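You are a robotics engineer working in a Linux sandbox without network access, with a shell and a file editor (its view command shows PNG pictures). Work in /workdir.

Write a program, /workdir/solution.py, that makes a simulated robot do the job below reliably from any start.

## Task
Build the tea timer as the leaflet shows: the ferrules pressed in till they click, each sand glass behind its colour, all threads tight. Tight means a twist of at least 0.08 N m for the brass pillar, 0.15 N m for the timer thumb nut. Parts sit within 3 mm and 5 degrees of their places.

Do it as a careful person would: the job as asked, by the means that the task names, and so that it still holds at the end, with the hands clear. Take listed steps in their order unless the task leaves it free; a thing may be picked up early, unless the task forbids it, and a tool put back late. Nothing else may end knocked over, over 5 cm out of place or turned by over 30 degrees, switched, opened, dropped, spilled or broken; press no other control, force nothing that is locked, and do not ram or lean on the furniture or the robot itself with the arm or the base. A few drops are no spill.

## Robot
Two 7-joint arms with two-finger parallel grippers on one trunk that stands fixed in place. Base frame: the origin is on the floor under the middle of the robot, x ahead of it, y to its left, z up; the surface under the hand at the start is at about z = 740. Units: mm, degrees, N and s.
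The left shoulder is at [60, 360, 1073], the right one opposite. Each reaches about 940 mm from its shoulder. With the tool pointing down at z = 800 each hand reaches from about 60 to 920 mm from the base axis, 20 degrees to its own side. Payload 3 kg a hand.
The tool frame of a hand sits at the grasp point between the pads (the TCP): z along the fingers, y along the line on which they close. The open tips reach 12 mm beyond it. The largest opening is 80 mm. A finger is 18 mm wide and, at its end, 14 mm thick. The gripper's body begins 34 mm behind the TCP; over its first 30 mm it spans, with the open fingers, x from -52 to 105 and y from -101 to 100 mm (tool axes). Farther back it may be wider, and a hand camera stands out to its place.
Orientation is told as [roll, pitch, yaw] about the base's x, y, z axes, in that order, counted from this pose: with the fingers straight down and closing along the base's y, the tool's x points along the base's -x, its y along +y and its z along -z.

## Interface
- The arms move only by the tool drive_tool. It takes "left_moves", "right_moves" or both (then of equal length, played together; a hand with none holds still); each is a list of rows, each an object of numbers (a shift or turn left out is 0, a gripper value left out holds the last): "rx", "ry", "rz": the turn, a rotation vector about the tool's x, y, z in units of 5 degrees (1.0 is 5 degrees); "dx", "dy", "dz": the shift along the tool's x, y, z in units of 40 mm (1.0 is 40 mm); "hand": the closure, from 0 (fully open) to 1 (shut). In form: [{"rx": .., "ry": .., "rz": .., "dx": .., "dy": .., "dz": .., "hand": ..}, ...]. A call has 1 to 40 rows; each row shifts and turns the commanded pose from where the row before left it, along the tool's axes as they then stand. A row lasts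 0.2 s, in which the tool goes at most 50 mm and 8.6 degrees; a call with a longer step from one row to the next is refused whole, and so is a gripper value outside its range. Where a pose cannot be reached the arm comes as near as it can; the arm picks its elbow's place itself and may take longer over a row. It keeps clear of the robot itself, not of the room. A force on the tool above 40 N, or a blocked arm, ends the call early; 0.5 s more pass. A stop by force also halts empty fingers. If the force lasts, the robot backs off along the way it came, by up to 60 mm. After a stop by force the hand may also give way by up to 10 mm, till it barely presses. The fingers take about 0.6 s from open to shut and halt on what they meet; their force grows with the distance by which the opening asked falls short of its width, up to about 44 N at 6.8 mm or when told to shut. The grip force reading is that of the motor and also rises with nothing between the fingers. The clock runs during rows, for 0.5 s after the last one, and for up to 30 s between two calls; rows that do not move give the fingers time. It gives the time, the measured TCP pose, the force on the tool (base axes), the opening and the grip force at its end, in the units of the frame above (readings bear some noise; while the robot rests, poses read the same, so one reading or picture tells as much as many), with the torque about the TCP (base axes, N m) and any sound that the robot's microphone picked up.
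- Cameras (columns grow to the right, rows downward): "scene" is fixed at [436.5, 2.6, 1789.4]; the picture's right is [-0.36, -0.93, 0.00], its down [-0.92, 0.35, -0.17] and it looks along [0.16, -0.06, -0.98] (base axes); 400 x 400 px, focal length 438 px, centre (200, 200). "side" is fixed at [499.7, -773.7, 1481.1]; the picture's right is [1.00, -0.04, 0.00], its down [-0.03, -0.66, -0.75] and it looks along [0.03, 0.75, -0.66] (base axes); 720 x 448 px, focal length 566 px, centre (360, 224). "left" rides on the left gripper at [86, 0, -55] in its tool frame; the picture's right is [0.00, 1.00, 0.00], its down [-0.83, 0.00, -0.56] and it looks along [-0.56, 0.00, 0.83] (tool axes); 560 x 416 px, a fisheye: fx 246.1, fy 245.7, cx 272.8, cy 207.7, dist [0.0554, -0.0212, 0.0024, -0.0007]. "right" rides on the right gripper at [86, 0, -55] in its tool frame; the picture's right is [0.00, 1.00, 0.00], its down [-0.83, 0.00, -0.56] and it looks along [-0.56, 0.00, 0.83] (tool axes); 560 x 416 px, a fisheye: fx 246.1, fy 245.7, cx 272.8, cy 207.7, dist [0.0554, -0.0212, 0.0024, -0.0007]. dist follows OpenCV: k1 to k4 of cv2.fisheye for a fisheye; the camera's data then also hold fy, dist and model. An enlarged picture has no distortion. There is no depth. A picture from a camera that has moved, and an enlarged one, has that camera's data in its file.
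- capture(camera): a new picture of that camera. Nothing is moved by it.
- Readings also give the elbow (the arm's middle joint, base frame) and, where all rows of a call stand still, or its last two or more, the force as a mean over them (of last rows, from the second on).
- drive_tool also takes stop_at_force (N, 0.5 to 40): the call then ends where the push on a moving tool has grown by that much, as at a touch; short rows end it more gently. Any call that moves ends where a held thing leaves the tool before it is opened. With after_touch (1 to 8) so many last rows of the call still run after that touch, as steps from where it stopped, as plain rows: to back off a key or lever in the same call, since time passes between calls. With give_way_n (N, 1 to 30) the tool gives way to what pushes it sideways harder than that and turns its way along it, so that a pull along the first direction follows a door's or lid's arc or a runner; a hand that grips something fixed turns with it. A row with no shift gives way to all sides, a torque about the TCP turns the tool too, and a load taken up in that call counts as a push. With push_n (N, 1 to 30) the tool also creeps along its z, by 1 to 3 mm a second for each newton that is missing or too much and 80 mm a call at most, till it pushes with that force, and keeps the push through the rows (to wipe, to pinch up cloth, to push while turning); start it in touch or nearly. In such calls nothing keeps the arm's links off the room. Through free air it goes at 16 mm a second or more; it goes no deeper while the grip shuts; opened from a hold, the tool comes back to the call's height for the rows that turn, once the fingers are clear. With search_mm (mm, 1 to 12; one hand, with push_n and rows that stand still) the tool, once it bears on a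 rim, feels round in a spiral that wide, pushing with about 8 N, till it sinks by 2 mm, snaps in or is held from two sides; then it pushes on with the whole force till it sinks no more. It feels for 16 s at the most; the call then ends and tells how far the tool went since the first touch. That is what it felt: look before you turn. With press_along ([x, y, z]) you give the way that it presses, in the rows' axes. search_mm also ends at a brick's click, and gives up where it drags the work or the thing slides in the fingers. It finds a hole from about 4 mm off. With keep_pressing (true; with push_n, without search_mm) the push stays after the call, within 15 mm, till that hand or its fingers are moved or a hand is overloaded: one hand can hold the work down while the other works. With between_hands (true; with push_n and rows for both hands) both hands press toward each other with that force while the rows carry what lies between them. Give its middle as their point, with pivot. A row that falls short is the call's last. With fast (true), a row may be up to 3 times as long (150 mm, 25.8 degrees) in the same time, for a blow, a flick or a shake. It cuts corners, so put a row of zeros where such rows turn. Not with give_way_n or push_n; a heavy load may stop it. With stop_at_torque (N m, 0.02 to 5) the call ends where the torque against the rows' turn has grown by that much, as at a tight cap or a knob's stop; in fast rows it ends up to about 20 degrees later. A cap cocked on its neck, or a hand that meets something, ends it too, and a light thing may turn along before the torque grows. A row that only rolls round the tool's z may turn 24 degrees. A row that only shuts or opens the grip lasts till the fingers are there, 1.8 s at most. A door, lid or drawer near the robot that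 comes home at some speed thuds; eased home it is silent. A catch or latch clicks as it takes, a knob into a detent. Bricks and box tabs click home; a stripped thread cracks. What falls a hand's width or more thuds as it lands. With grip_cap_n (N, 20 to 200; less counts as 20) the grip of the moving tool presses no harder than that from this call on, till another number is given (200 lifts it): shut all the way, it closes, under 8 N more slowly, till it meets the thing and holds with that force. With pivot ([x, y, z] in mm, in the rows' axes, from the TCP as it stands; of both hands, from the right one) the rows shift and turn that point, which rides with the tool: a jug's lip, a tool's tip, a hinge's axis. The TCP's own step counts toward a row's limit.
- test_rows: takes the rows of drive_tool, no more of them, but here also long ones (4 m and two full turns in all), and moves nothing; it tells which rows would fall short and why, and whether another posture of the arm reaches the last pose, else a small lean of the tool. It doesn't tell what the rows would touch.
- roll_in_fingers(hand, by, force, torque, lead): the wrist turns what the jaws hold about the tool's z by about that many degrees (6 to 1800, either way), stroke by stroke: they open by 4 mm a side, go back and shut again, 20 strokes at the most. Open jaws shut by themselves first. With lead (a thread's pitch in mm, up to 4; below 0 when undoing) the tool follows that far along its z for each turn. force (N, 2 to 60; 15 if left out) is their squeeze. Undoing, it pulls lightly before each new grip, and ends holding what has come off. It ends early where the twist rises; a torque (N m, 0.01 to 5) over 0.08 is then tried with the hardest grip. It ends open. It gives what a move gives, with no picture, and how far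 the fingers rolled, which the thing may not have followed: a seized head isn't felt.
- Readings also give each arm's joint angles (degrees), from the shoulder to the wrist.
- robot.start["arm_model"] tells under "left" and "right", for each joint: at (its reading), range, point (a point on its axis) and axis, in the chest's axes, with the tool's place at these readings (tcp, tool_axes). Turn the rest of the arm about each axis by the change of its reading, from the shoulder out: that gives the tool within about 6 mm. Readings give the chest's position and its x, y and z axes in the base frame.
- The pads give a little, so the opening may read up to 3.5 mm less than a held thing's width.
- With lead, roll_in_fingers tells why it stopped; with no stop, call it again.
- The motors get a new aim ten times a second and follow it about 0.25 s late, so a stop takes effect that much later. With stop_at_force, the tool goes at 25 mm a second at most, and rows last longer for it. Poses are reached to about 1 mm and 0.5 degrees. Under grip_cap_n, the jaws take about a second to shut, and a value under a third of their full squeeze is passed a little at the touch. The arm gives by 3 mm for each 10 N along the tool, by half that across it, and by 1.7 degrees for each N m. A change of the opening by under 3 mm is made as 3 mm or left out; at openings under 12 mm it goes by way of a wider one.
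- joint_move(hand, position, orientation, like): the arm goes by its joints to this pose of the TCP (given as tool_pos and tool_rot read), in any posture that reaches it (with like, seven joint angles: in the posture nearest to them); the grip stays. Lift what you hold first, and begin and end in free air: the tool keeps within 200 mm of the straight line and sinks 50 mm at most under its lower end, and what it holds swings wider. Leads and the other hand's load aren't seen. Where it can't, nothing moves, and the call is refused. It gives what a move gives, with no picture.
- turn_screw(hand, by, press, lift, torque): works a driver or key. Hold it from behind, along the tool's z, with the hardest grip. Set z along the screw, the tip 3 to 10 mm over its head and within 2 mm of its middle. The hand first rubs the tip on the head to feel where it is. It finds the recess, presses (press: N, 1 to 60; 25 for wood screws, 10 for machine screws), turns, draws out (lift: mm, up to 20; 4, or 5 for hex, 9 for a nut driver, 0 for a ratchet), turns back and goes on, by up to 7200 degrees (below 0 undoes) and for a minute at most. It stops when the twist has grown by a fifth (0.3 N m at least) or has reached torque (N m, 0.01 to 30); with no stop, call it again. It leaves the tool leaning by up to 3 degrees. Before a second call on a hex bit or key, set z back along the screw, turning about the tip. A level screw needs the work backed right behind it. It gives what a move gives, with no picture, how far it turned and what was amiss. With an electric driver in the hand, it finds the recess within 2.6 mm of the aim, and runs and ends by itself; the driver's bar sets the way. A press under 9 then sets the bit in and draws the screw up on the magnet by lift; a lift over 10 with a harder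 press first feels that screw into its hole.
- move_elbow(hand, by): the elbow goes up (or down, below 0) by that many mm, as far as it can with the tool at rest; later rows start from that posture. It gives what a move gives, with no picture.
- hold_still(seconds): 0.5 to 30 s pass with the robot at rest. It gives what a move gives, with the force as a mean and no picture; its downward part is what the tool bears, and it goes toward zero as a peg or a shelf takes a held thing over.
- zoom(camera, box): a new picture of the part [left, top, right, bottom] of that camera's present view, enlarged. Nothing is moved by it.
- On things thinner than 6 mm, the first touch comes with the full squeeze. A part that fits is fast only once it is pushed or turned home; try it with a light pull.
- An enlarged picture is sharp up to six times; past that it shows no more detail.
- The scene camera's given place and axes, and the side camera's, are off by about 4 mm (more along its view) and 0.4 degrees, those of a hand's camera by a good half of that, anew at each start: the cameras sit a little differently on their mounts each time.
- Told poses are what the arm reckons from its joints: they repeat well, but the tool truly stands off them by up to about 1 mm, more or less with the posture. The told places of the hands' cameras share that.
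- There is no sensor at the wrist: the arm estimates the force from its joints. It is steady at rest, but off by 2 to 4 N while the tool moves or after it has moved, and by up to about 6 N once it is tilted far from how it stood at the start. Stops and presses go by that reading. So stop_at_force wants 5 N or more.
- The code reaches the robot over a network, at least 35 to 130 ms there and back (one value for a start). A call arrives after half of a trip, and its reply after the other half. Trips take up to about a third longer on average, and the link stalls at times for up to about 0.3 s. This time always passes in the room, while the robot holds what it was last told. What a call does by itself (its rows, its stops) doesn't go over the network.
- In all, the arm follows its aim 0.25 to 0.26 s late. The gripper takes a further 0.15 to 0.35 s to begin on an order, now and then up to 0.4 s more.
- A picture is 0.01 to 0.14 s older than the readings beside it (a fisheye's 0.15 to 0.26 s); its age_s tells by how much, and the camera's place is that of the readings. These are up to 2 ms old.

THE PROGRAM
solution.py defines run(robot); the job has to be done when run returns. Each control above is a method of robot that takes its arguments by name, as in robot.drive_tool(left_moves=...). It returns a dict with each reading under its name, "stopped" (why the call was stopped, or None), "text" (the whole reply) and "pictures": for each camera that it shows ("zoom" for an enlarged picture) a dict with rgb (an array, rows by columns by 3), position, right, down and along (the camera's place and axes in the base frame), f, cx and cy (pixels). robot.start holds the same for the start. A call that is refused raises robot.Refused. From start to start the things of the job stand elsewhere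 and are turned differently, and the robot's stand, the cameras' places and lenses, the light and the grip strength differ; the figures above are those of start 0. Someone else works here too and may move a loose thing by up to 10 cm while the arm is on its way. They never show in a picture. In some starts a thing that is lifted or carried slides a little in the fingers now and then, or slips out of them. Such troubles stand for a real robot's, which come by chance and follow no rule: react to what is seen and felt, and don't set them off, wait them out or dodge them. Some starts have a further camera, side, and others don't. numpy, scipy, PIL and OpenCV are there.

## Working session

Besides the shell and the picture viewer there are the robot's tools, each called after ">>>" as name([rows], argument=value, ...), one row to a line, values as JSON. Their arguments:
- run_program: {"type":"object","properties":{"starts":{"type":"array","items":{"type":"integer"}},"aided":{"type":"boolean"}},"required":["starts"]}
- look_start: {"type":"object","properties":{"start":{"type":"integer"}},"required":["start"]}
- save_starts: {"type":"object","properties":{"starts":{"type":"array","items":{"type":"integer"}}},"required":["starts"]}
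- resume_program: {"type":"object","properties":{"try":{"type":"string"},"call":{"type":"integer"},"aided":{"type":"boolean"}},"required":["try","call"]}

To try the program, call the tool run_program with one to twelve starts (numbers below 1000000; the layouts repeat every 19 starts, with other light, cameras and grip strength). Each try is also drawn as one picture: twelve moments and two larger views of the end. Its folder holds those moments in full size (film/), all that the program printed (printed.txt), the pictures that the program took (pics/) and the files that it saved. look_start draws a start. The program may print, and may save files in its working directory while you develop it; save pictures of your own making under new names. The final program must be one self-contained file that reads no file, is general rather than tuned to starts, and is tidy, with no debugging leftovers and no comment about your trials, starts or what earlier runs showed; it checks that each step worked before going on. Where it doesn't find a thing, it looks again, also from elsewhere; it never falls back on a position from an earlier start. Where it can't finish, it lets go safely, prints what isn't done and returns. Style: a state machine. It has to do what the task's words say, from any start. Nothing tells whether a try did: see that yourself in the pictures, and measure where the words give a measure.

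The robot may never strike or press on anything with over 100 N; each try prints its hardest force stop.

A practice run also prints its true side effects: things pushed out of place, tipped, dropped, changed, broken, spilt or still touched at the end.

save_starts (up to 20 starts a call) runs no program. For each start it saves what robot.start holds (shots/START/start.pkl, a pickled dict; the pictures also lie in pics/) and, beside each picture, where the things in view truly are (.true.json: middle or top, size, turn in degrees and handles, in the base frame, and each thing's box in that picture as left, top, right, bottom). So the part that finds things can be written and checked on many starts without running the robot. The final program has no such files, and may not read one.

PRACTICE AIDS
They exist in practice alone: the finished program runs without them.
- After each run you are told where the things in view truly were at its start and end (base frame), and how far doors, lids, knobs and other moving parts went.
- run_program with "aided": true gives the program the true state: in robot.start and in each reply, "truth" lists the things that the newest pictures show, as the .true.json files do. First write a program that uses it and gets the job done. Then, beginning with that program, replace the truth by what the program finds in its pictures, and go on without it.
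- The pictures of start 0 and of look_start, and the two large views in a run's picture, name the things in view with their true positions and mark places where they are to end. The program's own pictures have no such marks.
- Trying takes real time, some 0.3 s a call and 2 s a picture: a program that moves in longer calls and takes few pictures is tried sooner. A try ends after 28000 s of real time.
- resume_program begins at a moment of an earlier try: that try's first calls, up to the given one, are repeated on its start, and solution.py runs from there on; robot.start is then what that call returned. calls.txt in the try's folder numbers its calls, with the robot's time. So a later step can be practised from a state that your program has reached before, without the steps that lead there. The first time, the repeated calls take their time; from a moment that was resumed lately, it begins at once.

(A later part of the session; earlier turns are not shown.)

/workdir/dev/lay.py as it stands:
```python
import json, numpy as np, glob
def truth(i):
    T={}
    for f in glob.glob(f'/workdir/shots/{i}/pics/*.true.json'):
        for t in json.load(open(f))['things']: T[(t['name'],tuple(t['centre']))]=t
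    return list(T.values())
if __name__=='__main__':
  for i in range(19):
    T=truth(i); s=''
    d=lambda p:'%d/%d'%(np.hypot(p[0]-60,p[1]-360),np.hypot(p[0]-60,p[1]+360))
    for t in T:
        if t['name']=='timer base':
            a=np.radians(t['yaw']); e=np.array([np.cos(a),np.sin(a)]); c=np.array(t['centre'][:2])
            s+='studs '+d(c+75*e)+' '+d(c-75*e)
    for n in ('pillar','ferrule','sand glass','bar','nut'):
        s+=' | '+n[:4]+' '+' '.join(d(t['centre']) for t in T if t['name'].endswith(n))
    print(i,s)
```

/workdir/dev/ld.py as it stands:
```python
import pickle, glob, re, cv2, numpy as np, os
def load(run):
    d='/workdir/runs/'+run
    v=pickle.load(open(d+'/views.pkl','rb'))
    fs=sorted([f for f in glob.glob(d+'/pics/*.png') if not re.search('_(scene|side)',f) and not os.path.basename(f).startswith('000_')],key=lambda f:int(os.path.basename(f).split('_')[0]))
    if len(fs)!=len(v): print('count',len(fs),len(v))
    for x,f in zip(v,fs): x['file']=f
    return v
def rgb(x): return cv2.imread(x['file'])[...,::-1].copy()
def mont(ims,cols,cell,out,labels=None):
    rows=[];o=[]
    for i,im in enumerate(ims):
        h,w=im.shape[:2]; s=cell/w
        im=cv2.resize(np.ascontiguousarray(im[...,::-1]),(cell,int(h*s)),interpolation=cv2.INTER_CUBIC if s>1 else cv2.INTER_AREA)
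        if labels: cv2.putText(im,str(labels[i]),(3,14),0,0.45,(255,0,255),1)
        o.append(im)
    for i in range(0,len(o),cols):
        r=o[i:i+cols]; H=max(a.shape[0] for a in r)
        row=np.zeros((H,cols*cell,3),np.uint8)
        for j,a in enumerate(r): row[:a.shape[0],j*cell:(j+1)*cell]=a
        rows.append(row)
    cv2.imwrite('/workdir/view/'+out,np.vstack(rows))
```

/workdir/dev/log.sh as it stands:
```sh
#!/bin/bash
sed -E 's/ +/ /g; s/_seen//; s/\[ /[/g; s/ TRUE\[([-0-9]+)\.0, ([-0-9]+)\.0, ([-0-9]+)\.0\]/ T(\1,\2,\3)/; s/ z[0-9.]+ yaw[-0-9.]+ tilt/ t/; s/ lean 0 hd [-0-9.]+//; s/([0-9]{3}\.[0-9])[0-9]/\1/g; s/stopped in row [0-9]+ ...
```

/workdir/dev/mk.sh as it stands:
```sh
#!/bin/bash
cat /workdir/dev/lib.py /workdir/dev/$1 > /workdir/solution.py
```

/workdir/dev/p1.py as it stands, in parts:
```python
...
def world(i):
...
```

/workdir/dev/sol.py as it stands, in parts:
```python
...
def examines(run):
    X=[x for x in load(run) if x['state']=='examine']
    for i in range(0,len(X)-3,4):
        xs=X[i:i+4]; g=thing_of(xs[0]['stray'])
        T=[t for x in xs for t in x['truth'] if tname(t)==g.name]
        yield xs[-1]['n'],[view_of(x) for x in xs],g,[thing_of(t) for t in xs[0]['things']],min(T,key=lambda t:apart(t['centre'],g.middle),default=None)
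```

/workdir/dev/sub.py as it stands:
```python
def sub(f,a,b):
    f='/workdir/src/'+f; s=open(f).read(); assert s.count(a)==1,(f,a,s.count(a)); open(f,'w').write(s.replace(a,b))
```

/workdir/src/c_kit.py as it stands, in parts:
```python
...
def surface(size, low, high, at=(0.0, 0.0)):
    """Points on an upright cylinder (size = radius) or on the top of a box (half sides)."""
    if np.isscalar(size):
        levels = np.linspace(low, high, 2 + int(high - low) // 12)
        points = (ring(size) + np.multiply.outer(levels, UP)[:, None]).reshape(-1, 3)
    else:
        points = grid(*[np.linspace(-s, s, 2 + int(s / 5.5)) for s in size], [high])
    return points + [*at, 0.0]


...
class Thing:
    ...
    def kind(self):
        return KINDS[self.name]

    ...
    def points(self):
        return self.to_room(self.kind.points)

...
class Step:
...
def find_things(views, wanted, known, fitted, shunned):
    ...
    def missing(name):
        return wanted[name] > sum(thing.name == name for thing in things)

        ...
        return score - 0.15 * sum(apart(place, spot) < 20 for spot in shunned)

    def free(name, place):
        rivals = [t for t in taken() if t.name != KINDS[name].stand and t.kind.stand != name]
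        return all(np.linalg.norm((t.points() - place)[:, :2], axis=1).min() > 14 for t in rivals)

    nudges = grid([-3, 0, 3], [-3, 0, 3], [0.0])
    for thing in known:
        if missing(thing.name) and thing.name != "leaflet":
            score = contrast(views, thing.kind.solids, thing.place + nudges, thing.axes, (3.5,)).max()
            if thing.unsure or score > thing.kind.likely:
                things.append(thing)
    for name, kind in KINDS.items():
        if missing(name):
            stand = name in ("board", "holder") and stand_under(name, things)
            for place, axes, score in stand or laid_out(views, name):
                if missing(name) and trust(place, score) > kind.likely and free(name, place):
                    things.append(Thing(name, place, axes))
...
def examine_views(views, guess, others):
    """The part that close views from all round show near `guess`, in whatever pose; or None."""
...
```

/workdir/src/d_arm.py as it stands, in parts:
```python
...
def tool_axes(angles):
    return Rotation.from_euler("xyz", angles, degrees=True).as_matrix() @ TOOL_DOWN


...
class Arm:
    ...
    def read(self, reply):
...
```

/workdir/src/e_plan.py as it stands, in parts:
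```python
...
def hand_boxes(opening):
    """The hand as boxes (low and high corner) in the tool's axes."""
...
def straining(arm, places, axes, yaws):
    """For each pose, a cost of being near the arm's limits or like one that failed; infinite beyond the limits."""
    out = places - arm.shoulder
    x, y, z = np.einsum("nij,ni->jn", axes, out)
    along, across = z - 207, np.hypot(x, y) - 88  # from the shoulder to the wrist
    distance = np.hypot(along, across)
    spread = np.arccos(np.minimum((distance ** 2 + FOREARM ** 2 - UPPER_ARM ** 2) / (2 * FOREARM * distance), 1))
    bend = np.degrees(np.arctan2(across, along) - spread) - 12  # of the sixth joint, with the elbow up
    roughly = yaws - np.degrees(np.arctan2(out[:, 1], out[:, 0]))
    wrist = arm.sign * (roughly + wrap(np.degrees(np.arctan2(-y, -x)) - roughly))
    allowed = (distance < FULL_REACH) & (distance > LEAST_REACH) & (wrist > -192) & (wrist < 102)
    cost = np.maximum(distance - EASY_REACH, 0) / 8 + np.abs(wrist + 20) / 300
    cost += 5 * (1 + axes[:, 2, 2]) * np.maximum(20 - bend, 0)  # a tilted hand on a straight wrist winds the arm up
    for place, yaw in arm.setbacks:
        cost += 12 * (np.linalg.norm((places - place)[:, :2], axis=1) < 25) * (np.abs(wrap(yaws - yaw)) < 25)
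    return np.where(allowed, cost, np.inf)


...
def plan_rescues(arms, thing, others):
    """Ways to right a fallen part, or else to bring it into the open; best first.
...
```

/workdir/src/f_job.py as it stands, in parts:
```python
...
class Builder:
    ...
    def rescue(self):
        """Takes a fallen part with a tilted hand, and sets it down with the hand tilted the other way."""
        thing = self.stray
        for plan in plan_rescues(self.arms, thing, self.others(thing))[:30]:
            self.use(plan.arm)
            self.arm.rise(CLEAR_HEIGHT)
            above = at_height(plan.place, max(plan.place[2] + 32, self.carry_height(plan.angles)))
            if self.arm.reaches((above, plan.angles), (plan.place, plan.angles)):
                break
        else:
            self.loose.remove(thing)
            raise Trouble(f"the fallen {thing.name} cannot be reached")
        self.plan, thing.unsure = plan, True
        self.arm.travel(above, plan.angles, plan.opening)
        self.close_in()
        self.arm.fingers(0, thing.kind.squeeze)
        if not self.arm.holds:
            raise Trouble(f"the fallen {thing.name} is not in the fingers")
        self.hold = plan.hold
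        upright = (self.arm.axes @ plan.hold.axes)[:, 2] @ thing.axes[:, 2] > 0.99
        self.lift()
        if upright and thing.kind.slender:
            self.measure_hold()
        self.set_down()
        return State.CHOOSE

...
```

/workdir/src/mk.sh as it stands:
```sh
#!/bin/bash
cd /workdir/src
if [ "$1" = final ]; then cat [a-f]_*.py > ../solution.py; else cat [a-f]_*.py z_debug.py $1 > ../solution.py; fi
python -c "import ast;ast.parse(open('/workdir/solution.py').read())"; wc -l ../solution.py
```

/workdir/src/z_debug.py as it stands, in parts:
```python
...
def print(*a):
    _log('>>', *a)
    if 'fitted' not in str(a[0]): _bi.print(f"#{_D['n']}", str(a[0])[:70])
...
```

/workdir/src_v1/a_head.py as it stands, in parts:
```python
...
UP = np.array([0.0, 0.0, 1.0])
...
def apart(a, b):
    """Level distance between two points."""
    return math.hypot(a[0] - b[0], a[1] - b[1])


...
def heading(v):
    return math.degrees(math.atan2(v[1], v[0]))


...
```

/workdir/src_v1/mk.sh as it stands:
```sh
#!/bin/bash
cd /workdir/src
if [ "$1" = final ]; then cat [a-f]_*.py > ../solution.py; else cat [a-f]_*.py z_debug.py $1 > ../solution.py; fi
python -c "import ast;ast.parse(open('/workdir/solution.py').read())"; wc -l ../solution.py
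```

>>> run_program(starts=[3,22,20,7], aided=true)

```text
start 3: the program ran to its end; ended at 1508 s after 818 calls; force stops 0; side effects: timer pillar0 was dropped, not set down; timer pillar1 was dropped, not set down; picture: runs/029_start3/film.png
truly, at the start (base frame, mm): timer base middle [575.0, -41.0, 756.0], turned -12.0 degrees; green sand glass middle [686.0, 163.0, 791.0], turned -77.0 degrees; yellow sand glass middle [698.0, 110.0, 791.0], turned -77.0 degrees; red sand glass middle [673.0, 217.0, 791.0], turned -77.0 degrees; walnut bar middle [388.0, -198.0, 747.0], turned -2.0 degrees; brass pillar middle [650.0, -167.0, 804.0], turned -83.0 degrees; timer thumb nut middle [754.0, -161.0, 748.0], turned 9.0 degrees; brass pillar middle [661.0, -246.0, 804.0], turned -83.0 degrees; timer thumb nut middle [641.0, -328.0, 748.0], turned -27.0 degrees; brass ferrule middle [598.0, 50.0, 749.0], turned -93.0 degrees; brass ferrule middle [544.0, 163.0, 749.0], turned -8.0 degrees; brass ferrule middle [581.0, 309.0, 749.0], turned -63.0 degrees; glass holder middle [686.0, 163.0, 752.0], turned -77.0 degrees; pillar board middle [655.0, -207.0, 750.0], turned -83.0 degrees
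truly, at the end (base frame, mm): timer base middle [575.0, -41.0, 756.0], turned -12.0 degrees; green sand glass middle [686.0, 163.0, 791.0], turned -77.0 degrees; yellow sand glass middle [698.0, 110.0, 791.0], turned -77.0 degrees; red sand glass middle [673.0, 217.0, 791.0], turned -77.0 degrees; walnut bar middle [388.0, -198.0, 747.0], turned -2.0 degrees; brass pillar middle [418.0, 120.0, 794.0], turned -60.0 degrees; timer thumb nut middle [754.0, -161.0, 748.0], turned 9.0 degrees; brass pillar middle [518.0, -319.0, 794.0], turned -130.0 degrees; timer thumb nut middle [641.0, -328.0, 748.0], turned -27.0 degrees; brass ferrule middle [595.0, 61.0, 749.0], turned -91.0 degrees; brass ferrule middle [544.0, 163.0, 749.0], turned -8.0 degrees; brass ferrule middle [581.0, 309.0, 749.0], turned -63.0 degrees; caddy middle [450.0, -880.0, 775.0], turned 0.0 degrees
#88 align: TEST DROP pillar
#204 grasp: the pillar is not in the fingers
#266 TEST OK
#280 align: TEST DROP pillar
#405 rescue: the part slipped out of the right hand
#492 TEST OK
#505 align: TEST DROP pillar
#614 TEST OK
#627 align: TEST DROP pillar
#728 grasp: the part slipped out of the right hand
#813 TEST OK
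#813 the tea timer is built
#818 END t=1508 undone 0 surveys 8 mem 281MB

start 22: the program ran to its end; ended at 1168 s after 603 calls; force stops 0; side effects: timer pillar0 was dropped, not set down; timer pillar1 was dropped, not set down; picture: runs/029_start22/film.png
truly, at the start (base frame, mm): timer base middle [575.0, -41.0, 756.0], turned -12.0 degrees; green sand glass middle [686.0, 163.0, 791.0], turned -77.0 degrees; yellow sand glass middle [698.0, 110.0, 791.0], turned -77.0 degrees; red sand glass middle [673.0, 217.0, 791.0], turned -77.0 degrees; walnut bar middle [388.0, -198.0, 747.0], turned -2.0 degrees; brass pillar middle [650.0, -167.0, 804.0], turned -83.0 degrees; timer thumb nut middle [754.0, -161.0, 748.0], turned 9.0 degrees; brass pillar middle [661.0, -246.0, 804.0], turned -83.0 degrees; timer thumb nut middle [641.0, -328.0, 748.0], turned -27.0 degrees; brass ferrule middle [598.0, 50.0, 749.0], turned -93.0 degrees; brass ferrule middle [544.0, 163.0, 749.0], turned -8.0 degrees; brass ferrule middle [581.0, 309.0, 749.0], turned -63.0 degrees; pillar board middle [655.0, -207.0, 750.0], turned -83.0 degrees; glass holder middle [686.0, 163.0, 752.0], turned -77.0 degrees; leaflet middle [905.0, 84.0, 873.0], turned -88.0 degrees
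truly, at the end (base frame, mm): timer base middle [575.0, -41.0, 756.0], turned -12.0 degrees; green sand glass middle [686.0, 163.0, 791.0], turned -77.0 degrees; yellow sand glass middle [698.0, 110.0, 791.0], turned -77.0 degrees; red sand glass middle [673.0, 217.0, 791.0], turned -77.0 degrees; walnut bar middle [388.0, -198.0, 747.0], turned -2.0 degrees; brass pillar middle [420.0, 119.0, 794.0], turned 142.0 degrees; timer thumb nut middle [754.0, -161.0, 748.0], turned 9.0 degrees; brass pillar middle [499.0, -340.0, 794.0], turned 165.0 degrees; timer thumb nut middle [641.0, -328.0, 748.0], turned -27.0 degrees; brass ferrule middle [604.0, 53.0, 749.0], turned -103.0 degrees; brass ferrule middle [544.0, 163.0, 749.0], turned -8.0 degrees; brass ferrule middle [581.0, 309.0, 749.0], turned -63.0 degrees; caddy middle [450.0, -880.0, 775.0], turned 0.0 degrees
#88 align: TEST DROP pillar
#201 TEST OK
#214 align: TEST DROP pillar
#323 TEST OK
#336 align: TEST DROP pillar
#423 TEST OK
#436 align: TEST DROP pillar
#598 TEST OK
#598 the tea timer is built
#603 END t=1168 undone 0 surveys 5 mem 279MB

start 20: the program ran to its end; ended at 1500 s after 788 calls; force stops 0; side effects: none; picture: runs/029_start20/film.png
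truly, at the start (base frame, mm): timer base middle [505.0, -101.0, 756.0], turned 0.0 degrees; green sand glass middle [734.0, 99.0, 791.0], turned -100.0 degrees; yellow sand glass middle [725.0, 45.0, 791.0], turned -100.0 degrees; red sand glass middle [743.0, 153.0, 791.0], turned -100.0 degrees; walnut bar middle [749.0, -89.0, 747.0], turned -178.0 degrees; brass pillar middle [763.0, -234.0, 804.0], turned -88.0 degrees; timer thumb nut middle [637.0, -164.0, 748.0], turned 90.0 degrees; brass pillar middle [766.0, -314.0, 804.0], turned -88.0 degrees; timer thumb nut middle [513.0, -310.0, 748.0], turned 158.0 degrees; brass ferrule middle [672.0, -24.0, 749.0], turned -133.0 degrees; brass ferrule middle [542.0, 140.0, 749.0], turned -169.0 degrees; brass ferrule middle [653.0, 276.0, 749.0], turned -87.0 degrees; glass holder middle [734.0, 99.0, 752.0], turned -100.0 degrees; pillar board middle [764.0, -274.0, 750.0], turned -88.0 degrees
truly, at the end (base frame, mm): timer base middle [505.0, -101.0, 756.0], turned 0.0 degrees; green sand glass middle [734.0, 99.0, 791.0], turned -100.0 degrees; yellow sand glass middle [419.0, 182.0, 785.0], turned -94.0 degrees; red sand glass middle [560.0, 61.0, 785.0], turned -104.0 degrees; walnut bar middle [749.0, -89.0, 747.0], turned -178.0 degrees; brass pillar middle [763.0, -234.0, 804.0], turned -88.0 degrees; timer thumb nut middle [641.0, -175.0, 748.0], turned 82.0 degrees; brass pillar middle [766.0, -314.0, 804.0], turned -88.0 degrees; timer thumb nut middle [523.0, -258.0, 748.0], turned 29.0 degrees; brass ferrule middle [672.0, -24.0, 749.0], turned -133.0 degrees; brass ferrule middle [420.0, 62.0, 749.0], turned -18.0 degrees; brass ferrule middle [653.0, 276.0, 749.0], turned -87.0 degrees
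#88 align: TEST DROP ferrule
#161 rescue: the fallen ferrule is not in the fingers
#200 examine: no ferrule lies where one was thought to be
#285 TEST OK
#298 align: TEST DROP nut
#410 TEST OK
#424 align: TEST DROP red glass
#511 TEST OK
#524 align: TEST DROP nut
#609 TEST OK
#623 align: TEST DROP yellow glass
#660 examine: no yellow glass lies where one was thought to be
#697 examine: no yellow glass lies where one was thought to be
#783 TEST OK
#783 the tea timer is built
#788 END t=1500 undone 0 surveys 10 mem 276MB

start 7: the program ran to its end; ended at 1558 s after 855 calls; force stops 0; side effects: none; picture: runs/029_start7/film.png
truly, at the start (base frame, mm): timer base middle [630.0, 76.0, 756.0], turned -86.0 degrees; green sand glass middle [661.0, 369.0, 791.0], turned -104.0 degrees; yellow sand glass middle [648.0, 315.0, 791.0], turned -104.0 degrees; red sand glass middle [674.0, 422.0, 791.0], turned -104.0 degrees; walnut bar middle [433.0, -17.0, 747.0], turned -16.0 degrees; brass pillar middle [751.0, 18.0, 804.0], turned -102.0 degrees; timer thumb nut middle [641.0, 246.0, 748.0], turned -75.0 degrees; brass pillar middle [734.0, -61.0, 804.0], turned -102.0 degrees; timer thumb nut middle [489.0, 101.0, 748.0], turned -17.0 degrees; brass ferrule middle [478.0, 161.0, 749.0], turned -46.0 degrees; brass ferrule middle [521.0, 265.0, 749.0], turned 124.0 degrees; brass ferrule middle [468.0, 358.0, 749.0], turned -89.0 degrees; pillar board middle [742.0, -21.0, 750.0], turned -102.0 degrees; leaflet middle [919.0, 50.0, 873.0], turned -91.0 degrees; glass holder middle [661.0, 369.0, 752.0], turned -104.0 degrees
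truly, at the end (base frame, mm): timer base middle [630.0, 76.0, 756.0], turned -86.0 degrees; green sand glass middle [661.0, 369.0, 791.0], turned -104.0 degrees; yellow sand glass middle [648.0, 315.0, 791.0], turned -104.0 degrees; red sand glass middle [674.0, 422.0, 791.0], turned -104.0 degrees; walnut bar middle [431.0, -23.0, 747.0], turned -21.0 degrees; brass pillar middle [751.0, 18.0, 804.0], turned -102.0 degrees; timer thumb nut middle [641.0, 246.0, 748.0], turned -75.0 degrees; brass pillar middle [734.0, -61.0, 804.0], turned -102.0 degrees; timer thumb nut middle [500.0, -180.0, 748.0], turned 30.0 degrees; brass ferrule middle [494.0, -13.0, 755.0], turned -45.0 degrees; brass ferrule middle [521.0, 265.0, 749.0], turned 124.0 degrees; brass ferrule middle [468.0, 358.0, 749.0], turned -89.0 degrees; caddy middle [450.0, -780.0, 775.0], turned 0.0 degrees; glass holder middle [661.0, 369.0, 752.0], turned -104.0 degrees; honey middle [420.0, -865.0, 768.0], turned -20.0 degrees
#89 align: TEST DROP nut
#132 rescue: the left arm was stopped: stopped in row 3 (left hand): the fo
#175 rescue: the left arm was stopped: stopped in row 2 (left hand): the fo
#220 rescue: the left arm was stopped: stopped in row 3 (left hand): the fo
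#265 rescue: the left arm was stopped: stopped in row 3 (left hand): the fo
#310 rescue: the left arm was stopped: stopped in row 3 (left hand): the fo
#382 rescue: the part slipped out of the right hand
#465 TEST OK
#478 align: TEST DROP ferrule
#516 rescue: the fallen ferrule cannot be reached
#554 rescue: the fallen ferrule cannot be reached
#591 rescue: the fallen ferrule cannot be reached
#628 rescue: the fallen ferrule cannot be reached
#666 rescue: the fallen ferrule cannot be reached
#703 rescue: the fallen ferrule cannot be reached
#740 rescue: the fallen ferrule cannot be reached
#777 rescue: the fallen ferrule cannot be reached
#814 rescue: the fallen ferrule cannot be reached
#851 rescue: the fallen ferrule cannot be reached
#851 not done: ferrule, green glass, red glass, ferrule
#855 END t=1558 undone 4 surveys 18 mem 286MB
```

```bash
cd /workdir; dev/log.sh 029_start7 | grep -v -e survey: -e calibrate: -e 'choose: [ER]' | cut -c1-210 | sed -n '8,22p;30,48p'; echo; dev/log.sh 029_start3 | grep -B9 -A1 "grasp: the pillar is not" | cut -c1-210; ls runs/029_start7/pics | sed -n '1p;$p'; python - <<'EOF'
exec(open('/workdir/dev/sol.py').read())
V=load('029_start7')
print([(x['n'],x['state']) for x in V if x['state']=='examine'][:30])
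print(V[0].keys())
EOF
```

```text
 #132 228 drive p[560.5, 188.1, 771.8] F[-0.3, 0.4, -1.3] gap 35.7 TOUCH row 3 
>> rescue: the left arm was stopped: the force on the tool changed by as much as was asked; the commanded pose now lies on the row's line, as far along as the tool got
 #170 examine_views: nut mid[559.3 181.2 753.6] z748.0 lean 48 hd 76.4 T(559,182,751) t47 sc0.69 way 0.158
 #174 302 drive p[561.4, 187.8, 772.2] F[0.1, -0.8, -0.1] gap 35.4 TOUCH row 6 
 #175 304 drive p[561.6, 187.4, 772.3] F[0.5, -1.2, 0.8] gap 35.4 TOUCH row 2 
>> rescue: the left arm was stopped: the force on the tool changed by as much as was asked; the commanded pose now lies on the row's line, as far along as the tool got
 #213 examine_views: nut mid[558.8 181.3 753.6] z748.0 lean 49 hd 75.5 T(559,182,751) t47 sc0.80 way 0.126
 #219 386 drive p[561.7, 187.7, 771.4] F[-0.7, 0.0, -0.2] gap 35.4 TOUCH row 7 
 #220 387 drive p[562.2, 188.4, 771.8] F[-0.5, 0.9, -0.6] gap 35.7 TOUCH row 3 
>> rescue: the left arm was stopped: the force on the tool changed by as much as was asked; the commanded pose now lies on the row's line, as far along as the tool got
 #258 examine_views: nut mid[558.7 181.3 753.6] z748.1 lean 49 hd 76.2 T(559,182,751) t47 sc0.81 way 0.124
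 #264 472 drive p[560.5, 188.2, 771.8] F[-0.8, -0.1, 1.0] gap 35.4 TOUCH row 6 
 #265 473 drive p[560.7, 188.2, 771.7] F[-0.7, 0.4, 0.4] gap 35.4 TOUCH row 3 
>> rescue: the left arm was stopped: the force on the tool changed by as much as was asked; the commanded pose now lies on the row's line, as far along as the tool got
 #303 examine_views: nut mid[558.7 181.2 753.6] z748.0 lean 49 hd 75.8 T(559,182,751) t47 sc0.80 way 0.127
 #375 examine_views: nut mid[500.5 -178.3 753.7] z748.1 lean 48 hd -7.7 T(501,-178,751) t48 sc0.78 way 0.143
 #382 706 drive p[506.9, -179.2, 900.6] F[0.0, 0.7, 1.2] gap 0.0 the held thing left the tool; the commanded pose is now the measured one 
>> rescue: the part slipped out of the right hand
 #421 examine_views: nut mid[565.8 -191.4 751.0] z751.0 lean 90 hd -31.0 T(566,-191,751) t90 sc0.81 way 0.037
 #428 789s lift: right cost 6 at [569.8 -193.9 757.5 ] [0. 50. -31.03] gap 21.1
 #435 812s set_down: [500. -180. 740.] [0. -23.6 115.1]
 #448 examine_views: nut mid[502.5 -182.6 748.5 ] z740.0 T(502,-182,748) t0 sc0.83 way 0.217
 #448 832s choose: nut -78.0 right cost 2 angles [0. 0. 65.] open 35
 #452 standing: nut mid[502.2 -183.1 748.5] z740.0 T(502,-182,748) t0 sc0.73
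 #459 held: foot [-0.61 0. 16.06] -> [-0.32 -0.46 15.85] turn [0.05 -0.11 -0. ] gap 21.1 mid[502.1 -183.1 911.7] sc[0.59 0.71 0.01 0. ] T(502,-182,911) t0
 #463 870 drive p[499.2, -180.7, 756.1] F[0.6, 0.7, 2.2] gap 21.1 TOUCH row 32 
 #465 873s set_down: [500. -180. 740.] [0. -0.1 65. ]
>> TEST OK nut
 #465 873s choose: ferrule -37 right cost 12 angles [0. 0. 70.] open 40
 #470 standing: ferrule mid[478.3 160.5 749.4] z740.4 T(478,161,749) t0 sc0.79
 #477 896 drive p[549.4, 138.4, 940.8] F[-1.2, 0.1, 2.1] gap 79.6 ['heard: thud']
>> align: TEST DROP ferrule
 #516 examine_views: ferrule mid[494.0 -13.61 755.4] z748.8 lean 43 hd 74.6 T(494,-13,755) t43 sc0.84 way 0.166
>> rescue: the fallen ferrule cannot be reached

 #163 264s choose: RESCUE
 #171 289s lift: right cost 6 at [434.6 99.36 757.5 ] [0. 39.98 -54.91] gap 17.3
 #173 held: foot [56.58 -0. 58.59] -> [55.54 -0.16 58.98] turn [0.55 -0.51 0. ] gap 17.3 mid[419.7 120.8 908.3] sc[0.96 0.89 0.79 0.54] T(419,121,909) t90
 #178 311 drive p[424.0, 112.8, 820.0] F[-2.3, -1.1, 2.5] gap 17.3 TOUCH row 31 
 #180 314s set_down: [420. 120. 740.] [0.9 -49.4 119.9]
 #180 314s choose: EXAMINE
 #194 examine_views: pillar mid[419.5 121.0 794. ] z740.0 T(419,120,794) t0 sc0.82
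 #194 336s choose: pillar -78.0 right cost 0 angles [0. 0. 75.] open 32
 #199 standing: pillar mid[419.9 121.4 794.0] z740.0 T(419,120,794) t0 sc0.74
>> grasp: the pillar is not in the fingers
 #209 373 drive p[420.1, 120.2, 836.3] F[-1.3, -0.2, 1.0] gap 5.3 TOUCH row 21 
000_left.json
906_zoom.png
[(118, 'examine'), (121, 'examine'), (124, 'examine'), (127, 'examine'), (161, 'examine'), (164, 'examine'), (167, 'examine'), (170, 'examine'), (204, 'examine'), (207, 'examine'), (210, 'examine'), (213, 'examine'), (249, 'examine'), (252, 'examine'), (255, 'examine'), (258, 'examine'), (294, 'examine'), (297, 'examine'), (300, 'examine'), (303, 'examine'), (340, 'examine'), (343, 'examine'), (346, 'examine'), (349, 'examine'), (366, 'examine'), (369, 'examine'), (372, 'examine'), (375, 'examine'), (412, 'examine'), (415, 'examine')]
dict_keys(['n', 'caller', 'state', 'side', 'mount', 'truth', 'step', 'hold', 'hand', 'white', 'things', 'stray', 'target', 'pic', 'file'])
```

```bash
cd /workdir; cat > /tmp/n.py <<'EOF'
exec(open('/workdir/dev/p1.py').read().split("if __name__")[0])
arms,base,loose=world(7)
n,views,g,others,t=next(examines('029_start7'))
th=examine_views(views,g,others); print(th.middle,th.lean,heading(th.axes[:,2]),t)
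others=[o for o in others if o.name!='nut' or apart(o.place,th.place)>20]
for p in plan_rescues(arms,th,others)[:4]:
    print(p.arm.side,round(p.cost,1),p.place,p.angles,p.opening)
p=plan_rescues(arms,th,others)[0]; ax=tool_axes(p.angles)
for o in others+[th]:
    best=(99,)
    for dz in np.arange(0,33,2.):
        local=(o.points()-p.place-dz*UP)@ax
        for k,(lo,hi) in enumerate(hand_boxes(p.opening)):
            d=np.linalg.norm(np.maximum(np.abs(local-(lo+hi)/2)-(hi-lo)/2,0),axis=1)
            best=min(best,(round(d.min(),1),dz,k,tuple(local[d.argmin()].round())))
    if best[0]<30: print(o.name,o.place,best)
EOF
python /tmp/n.py; dev/log.sh 029_start7 | sed -n '/TEST DROP nut/,+8p' | cut -c1-200
```

```text
[559.15 181.47 753.63] 48.735393180749604 76.06131544017288 {'name': 'timer thumb nut', 'centre': [559.0, 182.0, 751.0], 'size': [22.0, 22.0, 17.0], 'yaw': -30.0, 'tilt': 47, 'foot_top_z': [735.0, 767.0]}
left 16.6 [560.78 188.04 759.57] [   0.    -15.81 -103.94] 35.352189420587386
left 32.3 [560.78 188.04 759.57] [   0.    -15.81 -103.94] 27.352189420587386
right 74.7 [559.15 181.47 757.5 ] [  0.     0.   121.06] 41.35685493995142
left 75.5 [559.15 181.47 757.5 ] [  0.     0.   -58.94] 41.35685493995142
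holder [661.24 372.23 740.  ] (np.float64(16.0), np.float64(0.0), 1, (np.float64(112.0), np.float64(25.0), np.float64(-36.0)))
base [630.53  76.35 740.  ] (np.float64(0.0), np.float64(10.0), 7, (np.float64(-9.0), np.float64(26.0), np.float64(10.0)))
nut [557.61 175.27 748.02] (np.float64(7.0), np.float64(0.0), 7, (np.float64(2.0), np.float64(11.0), np.float64(2.0)))
>> align: TEST DROP nut
 #115 190s survey: base(631,76) bar(433,-14) pilla(751,21) pilla(734,-57) ferru(468,361) ferru(479,163) ferru(520,268) green(662,372) red g(673,426) yello(649,318) nut(642,249) board(743,-18) nut(559,
 #115 190s calibrate: CHOOSE
 #115 190s choose: EXAMINE
 #127 examine_views: nut mid[559.1 181.4 753.6] z748.0 lean 49 hd 76.1 T(559,182,751) t47 sc0.68 way 0.158
 #127 212s choose: RESCUE
 #131 227 drive p[560.4, 188.2, 771.8] F[-0.7, 1.3, -0.2] gap 35.4 TOUCH row 6 
 #132 228 drive p[560.5, 188.1, 771.8] F[-0.3, 0.4, -1.3] gap 35.7 TOUCH row 3 
>> rescue: the left arm was stopped: the force on the tool changed by as much as was asked; the commanded pose now lies on the row's line, as far along as the tool got
```

```bash
cd /workdir; cat > /tmp/ed.py <<'EOF'
exec(open('/workdir/dev/sub.py').read())
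sub('c_kit.py', '''    """Points on an upright cylinder (size = radius) or on the top of a box (half sides)."""''', '''    """Points on an upright cylinder (size = radius) or in a box (half sides)."""''')
sub('c_kit.py', '''for s in size], [high])''', '''for s in size], np.arange(high, low + 5, -12.0))''')
sub('c_kit.py', '''        if missing(thing.name) and thing.name != "leaflet":
''', '''        if missing(thing.name) and thing.name not in ("leaflet", "bar"):  # these two look alike when a little off
''')
sub('e_plan.py', '''        cost += 12 * (np.linalg.norm((places - place)''', '''        cost += 24 * (np.linalg.norm((places - place)''')
sub('f_job.py', '''        thing = self.stray
        for plan in plan_rescues(self.arms, thing, self.others(thing))[:30]:
''', '''        thing, others = self.stray, self.others(self.stray)
        firm = [t for t in others if t not in self.loose or t.kind.slender or not t.kind.grip]  # the rest may be nudged
        for plan in (plan_rescues(self.arms, thing, others) or plan_rescues(self.arms, thing, firm))[:30]:
''')
EOF
python /tmp/ed.py; src/mk.sh; awk 'length>120' src/[a-f]_*.py; python /tmp/n.py; timeout 500 python dev/p1.py 2>&1 | cut -c1-190 | sed 's/leaf[^]]*]//' > /tmp/p1_new.txt; cat /tmp/p1_new.txt
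```

```text
1850 ../solution.py
[559.15 181.47 753.63] 48.735393180749604 76.06131544017288 {'name': 'timer thumb nut', 'centre': [559.0, 182.0, 751.0], 'size': [22.0, 22.0, 17.0], 'yaw': -30.0, 'tilt': 47, 'foot_top_z': [735.0, 767.0]}
right 74.7 [559.15 181.47 757.5 ] [  0.     0.   121.06] 41.35685493995142
left 75.5 [559.15 181.47 757.5 ] [  0.     0.   -58.94] 41.35685493995142
left 75.6 [559.15 181.47 757.5 ] [  0.     0.   -43.94] 41.706658794353956
right 75.9 [559.15 181.47 757.5 ] [  0.     0.   136.06] 41.706658794353956
ferrule [478.76 163.24 740.  ] (np.float64(23.9), np.float64(0.0), 11, (np.float64(-19.0), np.float64(67.0), np.float64(-0.0)))
base [630.53  76.35 740.  ] (np.float64(13.7), np.float64(0.0), 8, (np.float64(21.0), np.float64(-15.0), np.float64(-4.0)))
nut [557.61 175.27 748.02] (np.float64(7.0), np.float64(0.0), 7, (np.float64(2.0), np.float64(14.0), np.float64(4.0)))
0 d[467, 675]  p:r0 p:r0 f:r29 f:l12 f:l29 g:l1 y:l0 r:l0 b:r4 n:l2 n:r2 1.7s
1 d[515, 641]  p:r0 p:r0 f:r28 f:r13 f:l29 g:l1 y:l1 r:l1 b:r4 n:r2 n:r3 2.3s
2 d[727, 805]  p:r2 p:r0 f:r29 f:r13 f:r29 g:l9t22 y:l6t12 r:l2 b:r4 n:r5 n:l2 1.0s
3 d[606, 653]  p:r0 p:r0 f:r28 f:r13 f:l29 g:l0 y:l1 r:l1 b:r4 n:r2 n:r2 1.3s
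4 d[636, 794]  p:r0 p:r0 f:r29 f:r13 f:r29 g:l2 y:r5t12 r:l9t12 b:r4 n:r2 n:r2 1.2s
5 d[736, 786]  MOVE ('right', 94, array([-12., -24.]), -30.0, np.float64(6.0)) 5.9s
   p:r2 p:r0 f:r29 f:r13 f:l29 g:l9t12 y:l9t22 r:l3 b:r4 n:r4 n:l8t12 8.3s
6 d[722, 793]  p:r0 p:r2 f:r28 f:r13 f:r22t-12 g:l6t12 y:l5 r:l4 b:r4 n:r2 n:r4 1.6s
7 d[718, 637]  p:r2 p:l2 f:l28 f:l12 f:r29 g:l1 y:l1 r:l1 b:l4 n:l2 n:l2 2.1s
8 d[755, 645]  p:r0 p:r7t12 f:l28 f:l13 f:l29 g:l0 y:l1 r:l1 b:l4 n:r2 n:l16t22 2.6s
9 d[593, 463]  p:r0 p:r1 f:r28 f:l13 f:l29 g:l1 y:l1 r:l1 b:r4 n:r2 n:r3 1.3s
10 d[736, 711]  p:r0 p:r4t12 f:r28 f:l13 f:l29 g:l1 y:l1 r:l1 b:r4 n:r2 n:r7t12 1.3s
11 d[478, 598]  p:r0 p:r0 f:r28 f:r12 f:l29 g:l1 y:l1 r:l1 b:r5 n:r2 n:r4 1.2s
12 d[691, 643]  p:r4 p:r5t12 f:l29 f:l12 f:l29 g:l1 y:l1 r:l1 b:r4 n:l2 n:r2 2.0s
13 d[751, 702]  p:r0 p:r5t12 f:r29 f:r13 f:l27t-12 g:l1 y:l1 r:l1 b:r4 n:r2 n:l2 2.4s
14 d[710, 749]  p:r0 p:r3 f:r29 f:r12 f:l29 g:l1 y:l1 r:l1 b:r4 n:r2 n:r6 1.4s
15 d[567, 575]  p:r0 p:r0 f:r28 f:r13 f:l29 g:l1 y:l1 r:l1 b:r4 n:r2 n:r2 2.9s
16 d[579, 678]  p:r0 p:r0 f:l29 f:l13 f:r29 g:l1 y:l1 r:l1 b:r4 n:l2 n:l2 2.6s
17 d[775, 820]  MOVE ('right', 98, array([-84., -24.]), 0.0, np.float64(6.0)) 2.4s
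   p:r1 p:r3 f:r29 f:l15 f:l29 g:l6t12 y:l7 r:l6t12 b:r4 n:r8 n:l10 4.1s
18 d[668, 849]  p:r0 p:r0 f:r28 f:r12 f:r29 g:r4t12 y:r1 r:r9t12 b:r4 n:r2 n:r2 1.2s
```

```bash
cd /workdir; python - <<'EOF'
exec(open('/workdir/dev/sub.py').read())
sub('c_kit.py', '''  # these two look alike when a little off''', '''  # these two are always sought anew''')
EOF
src/mk.sh
```

```text
1850 ../solution.py
```

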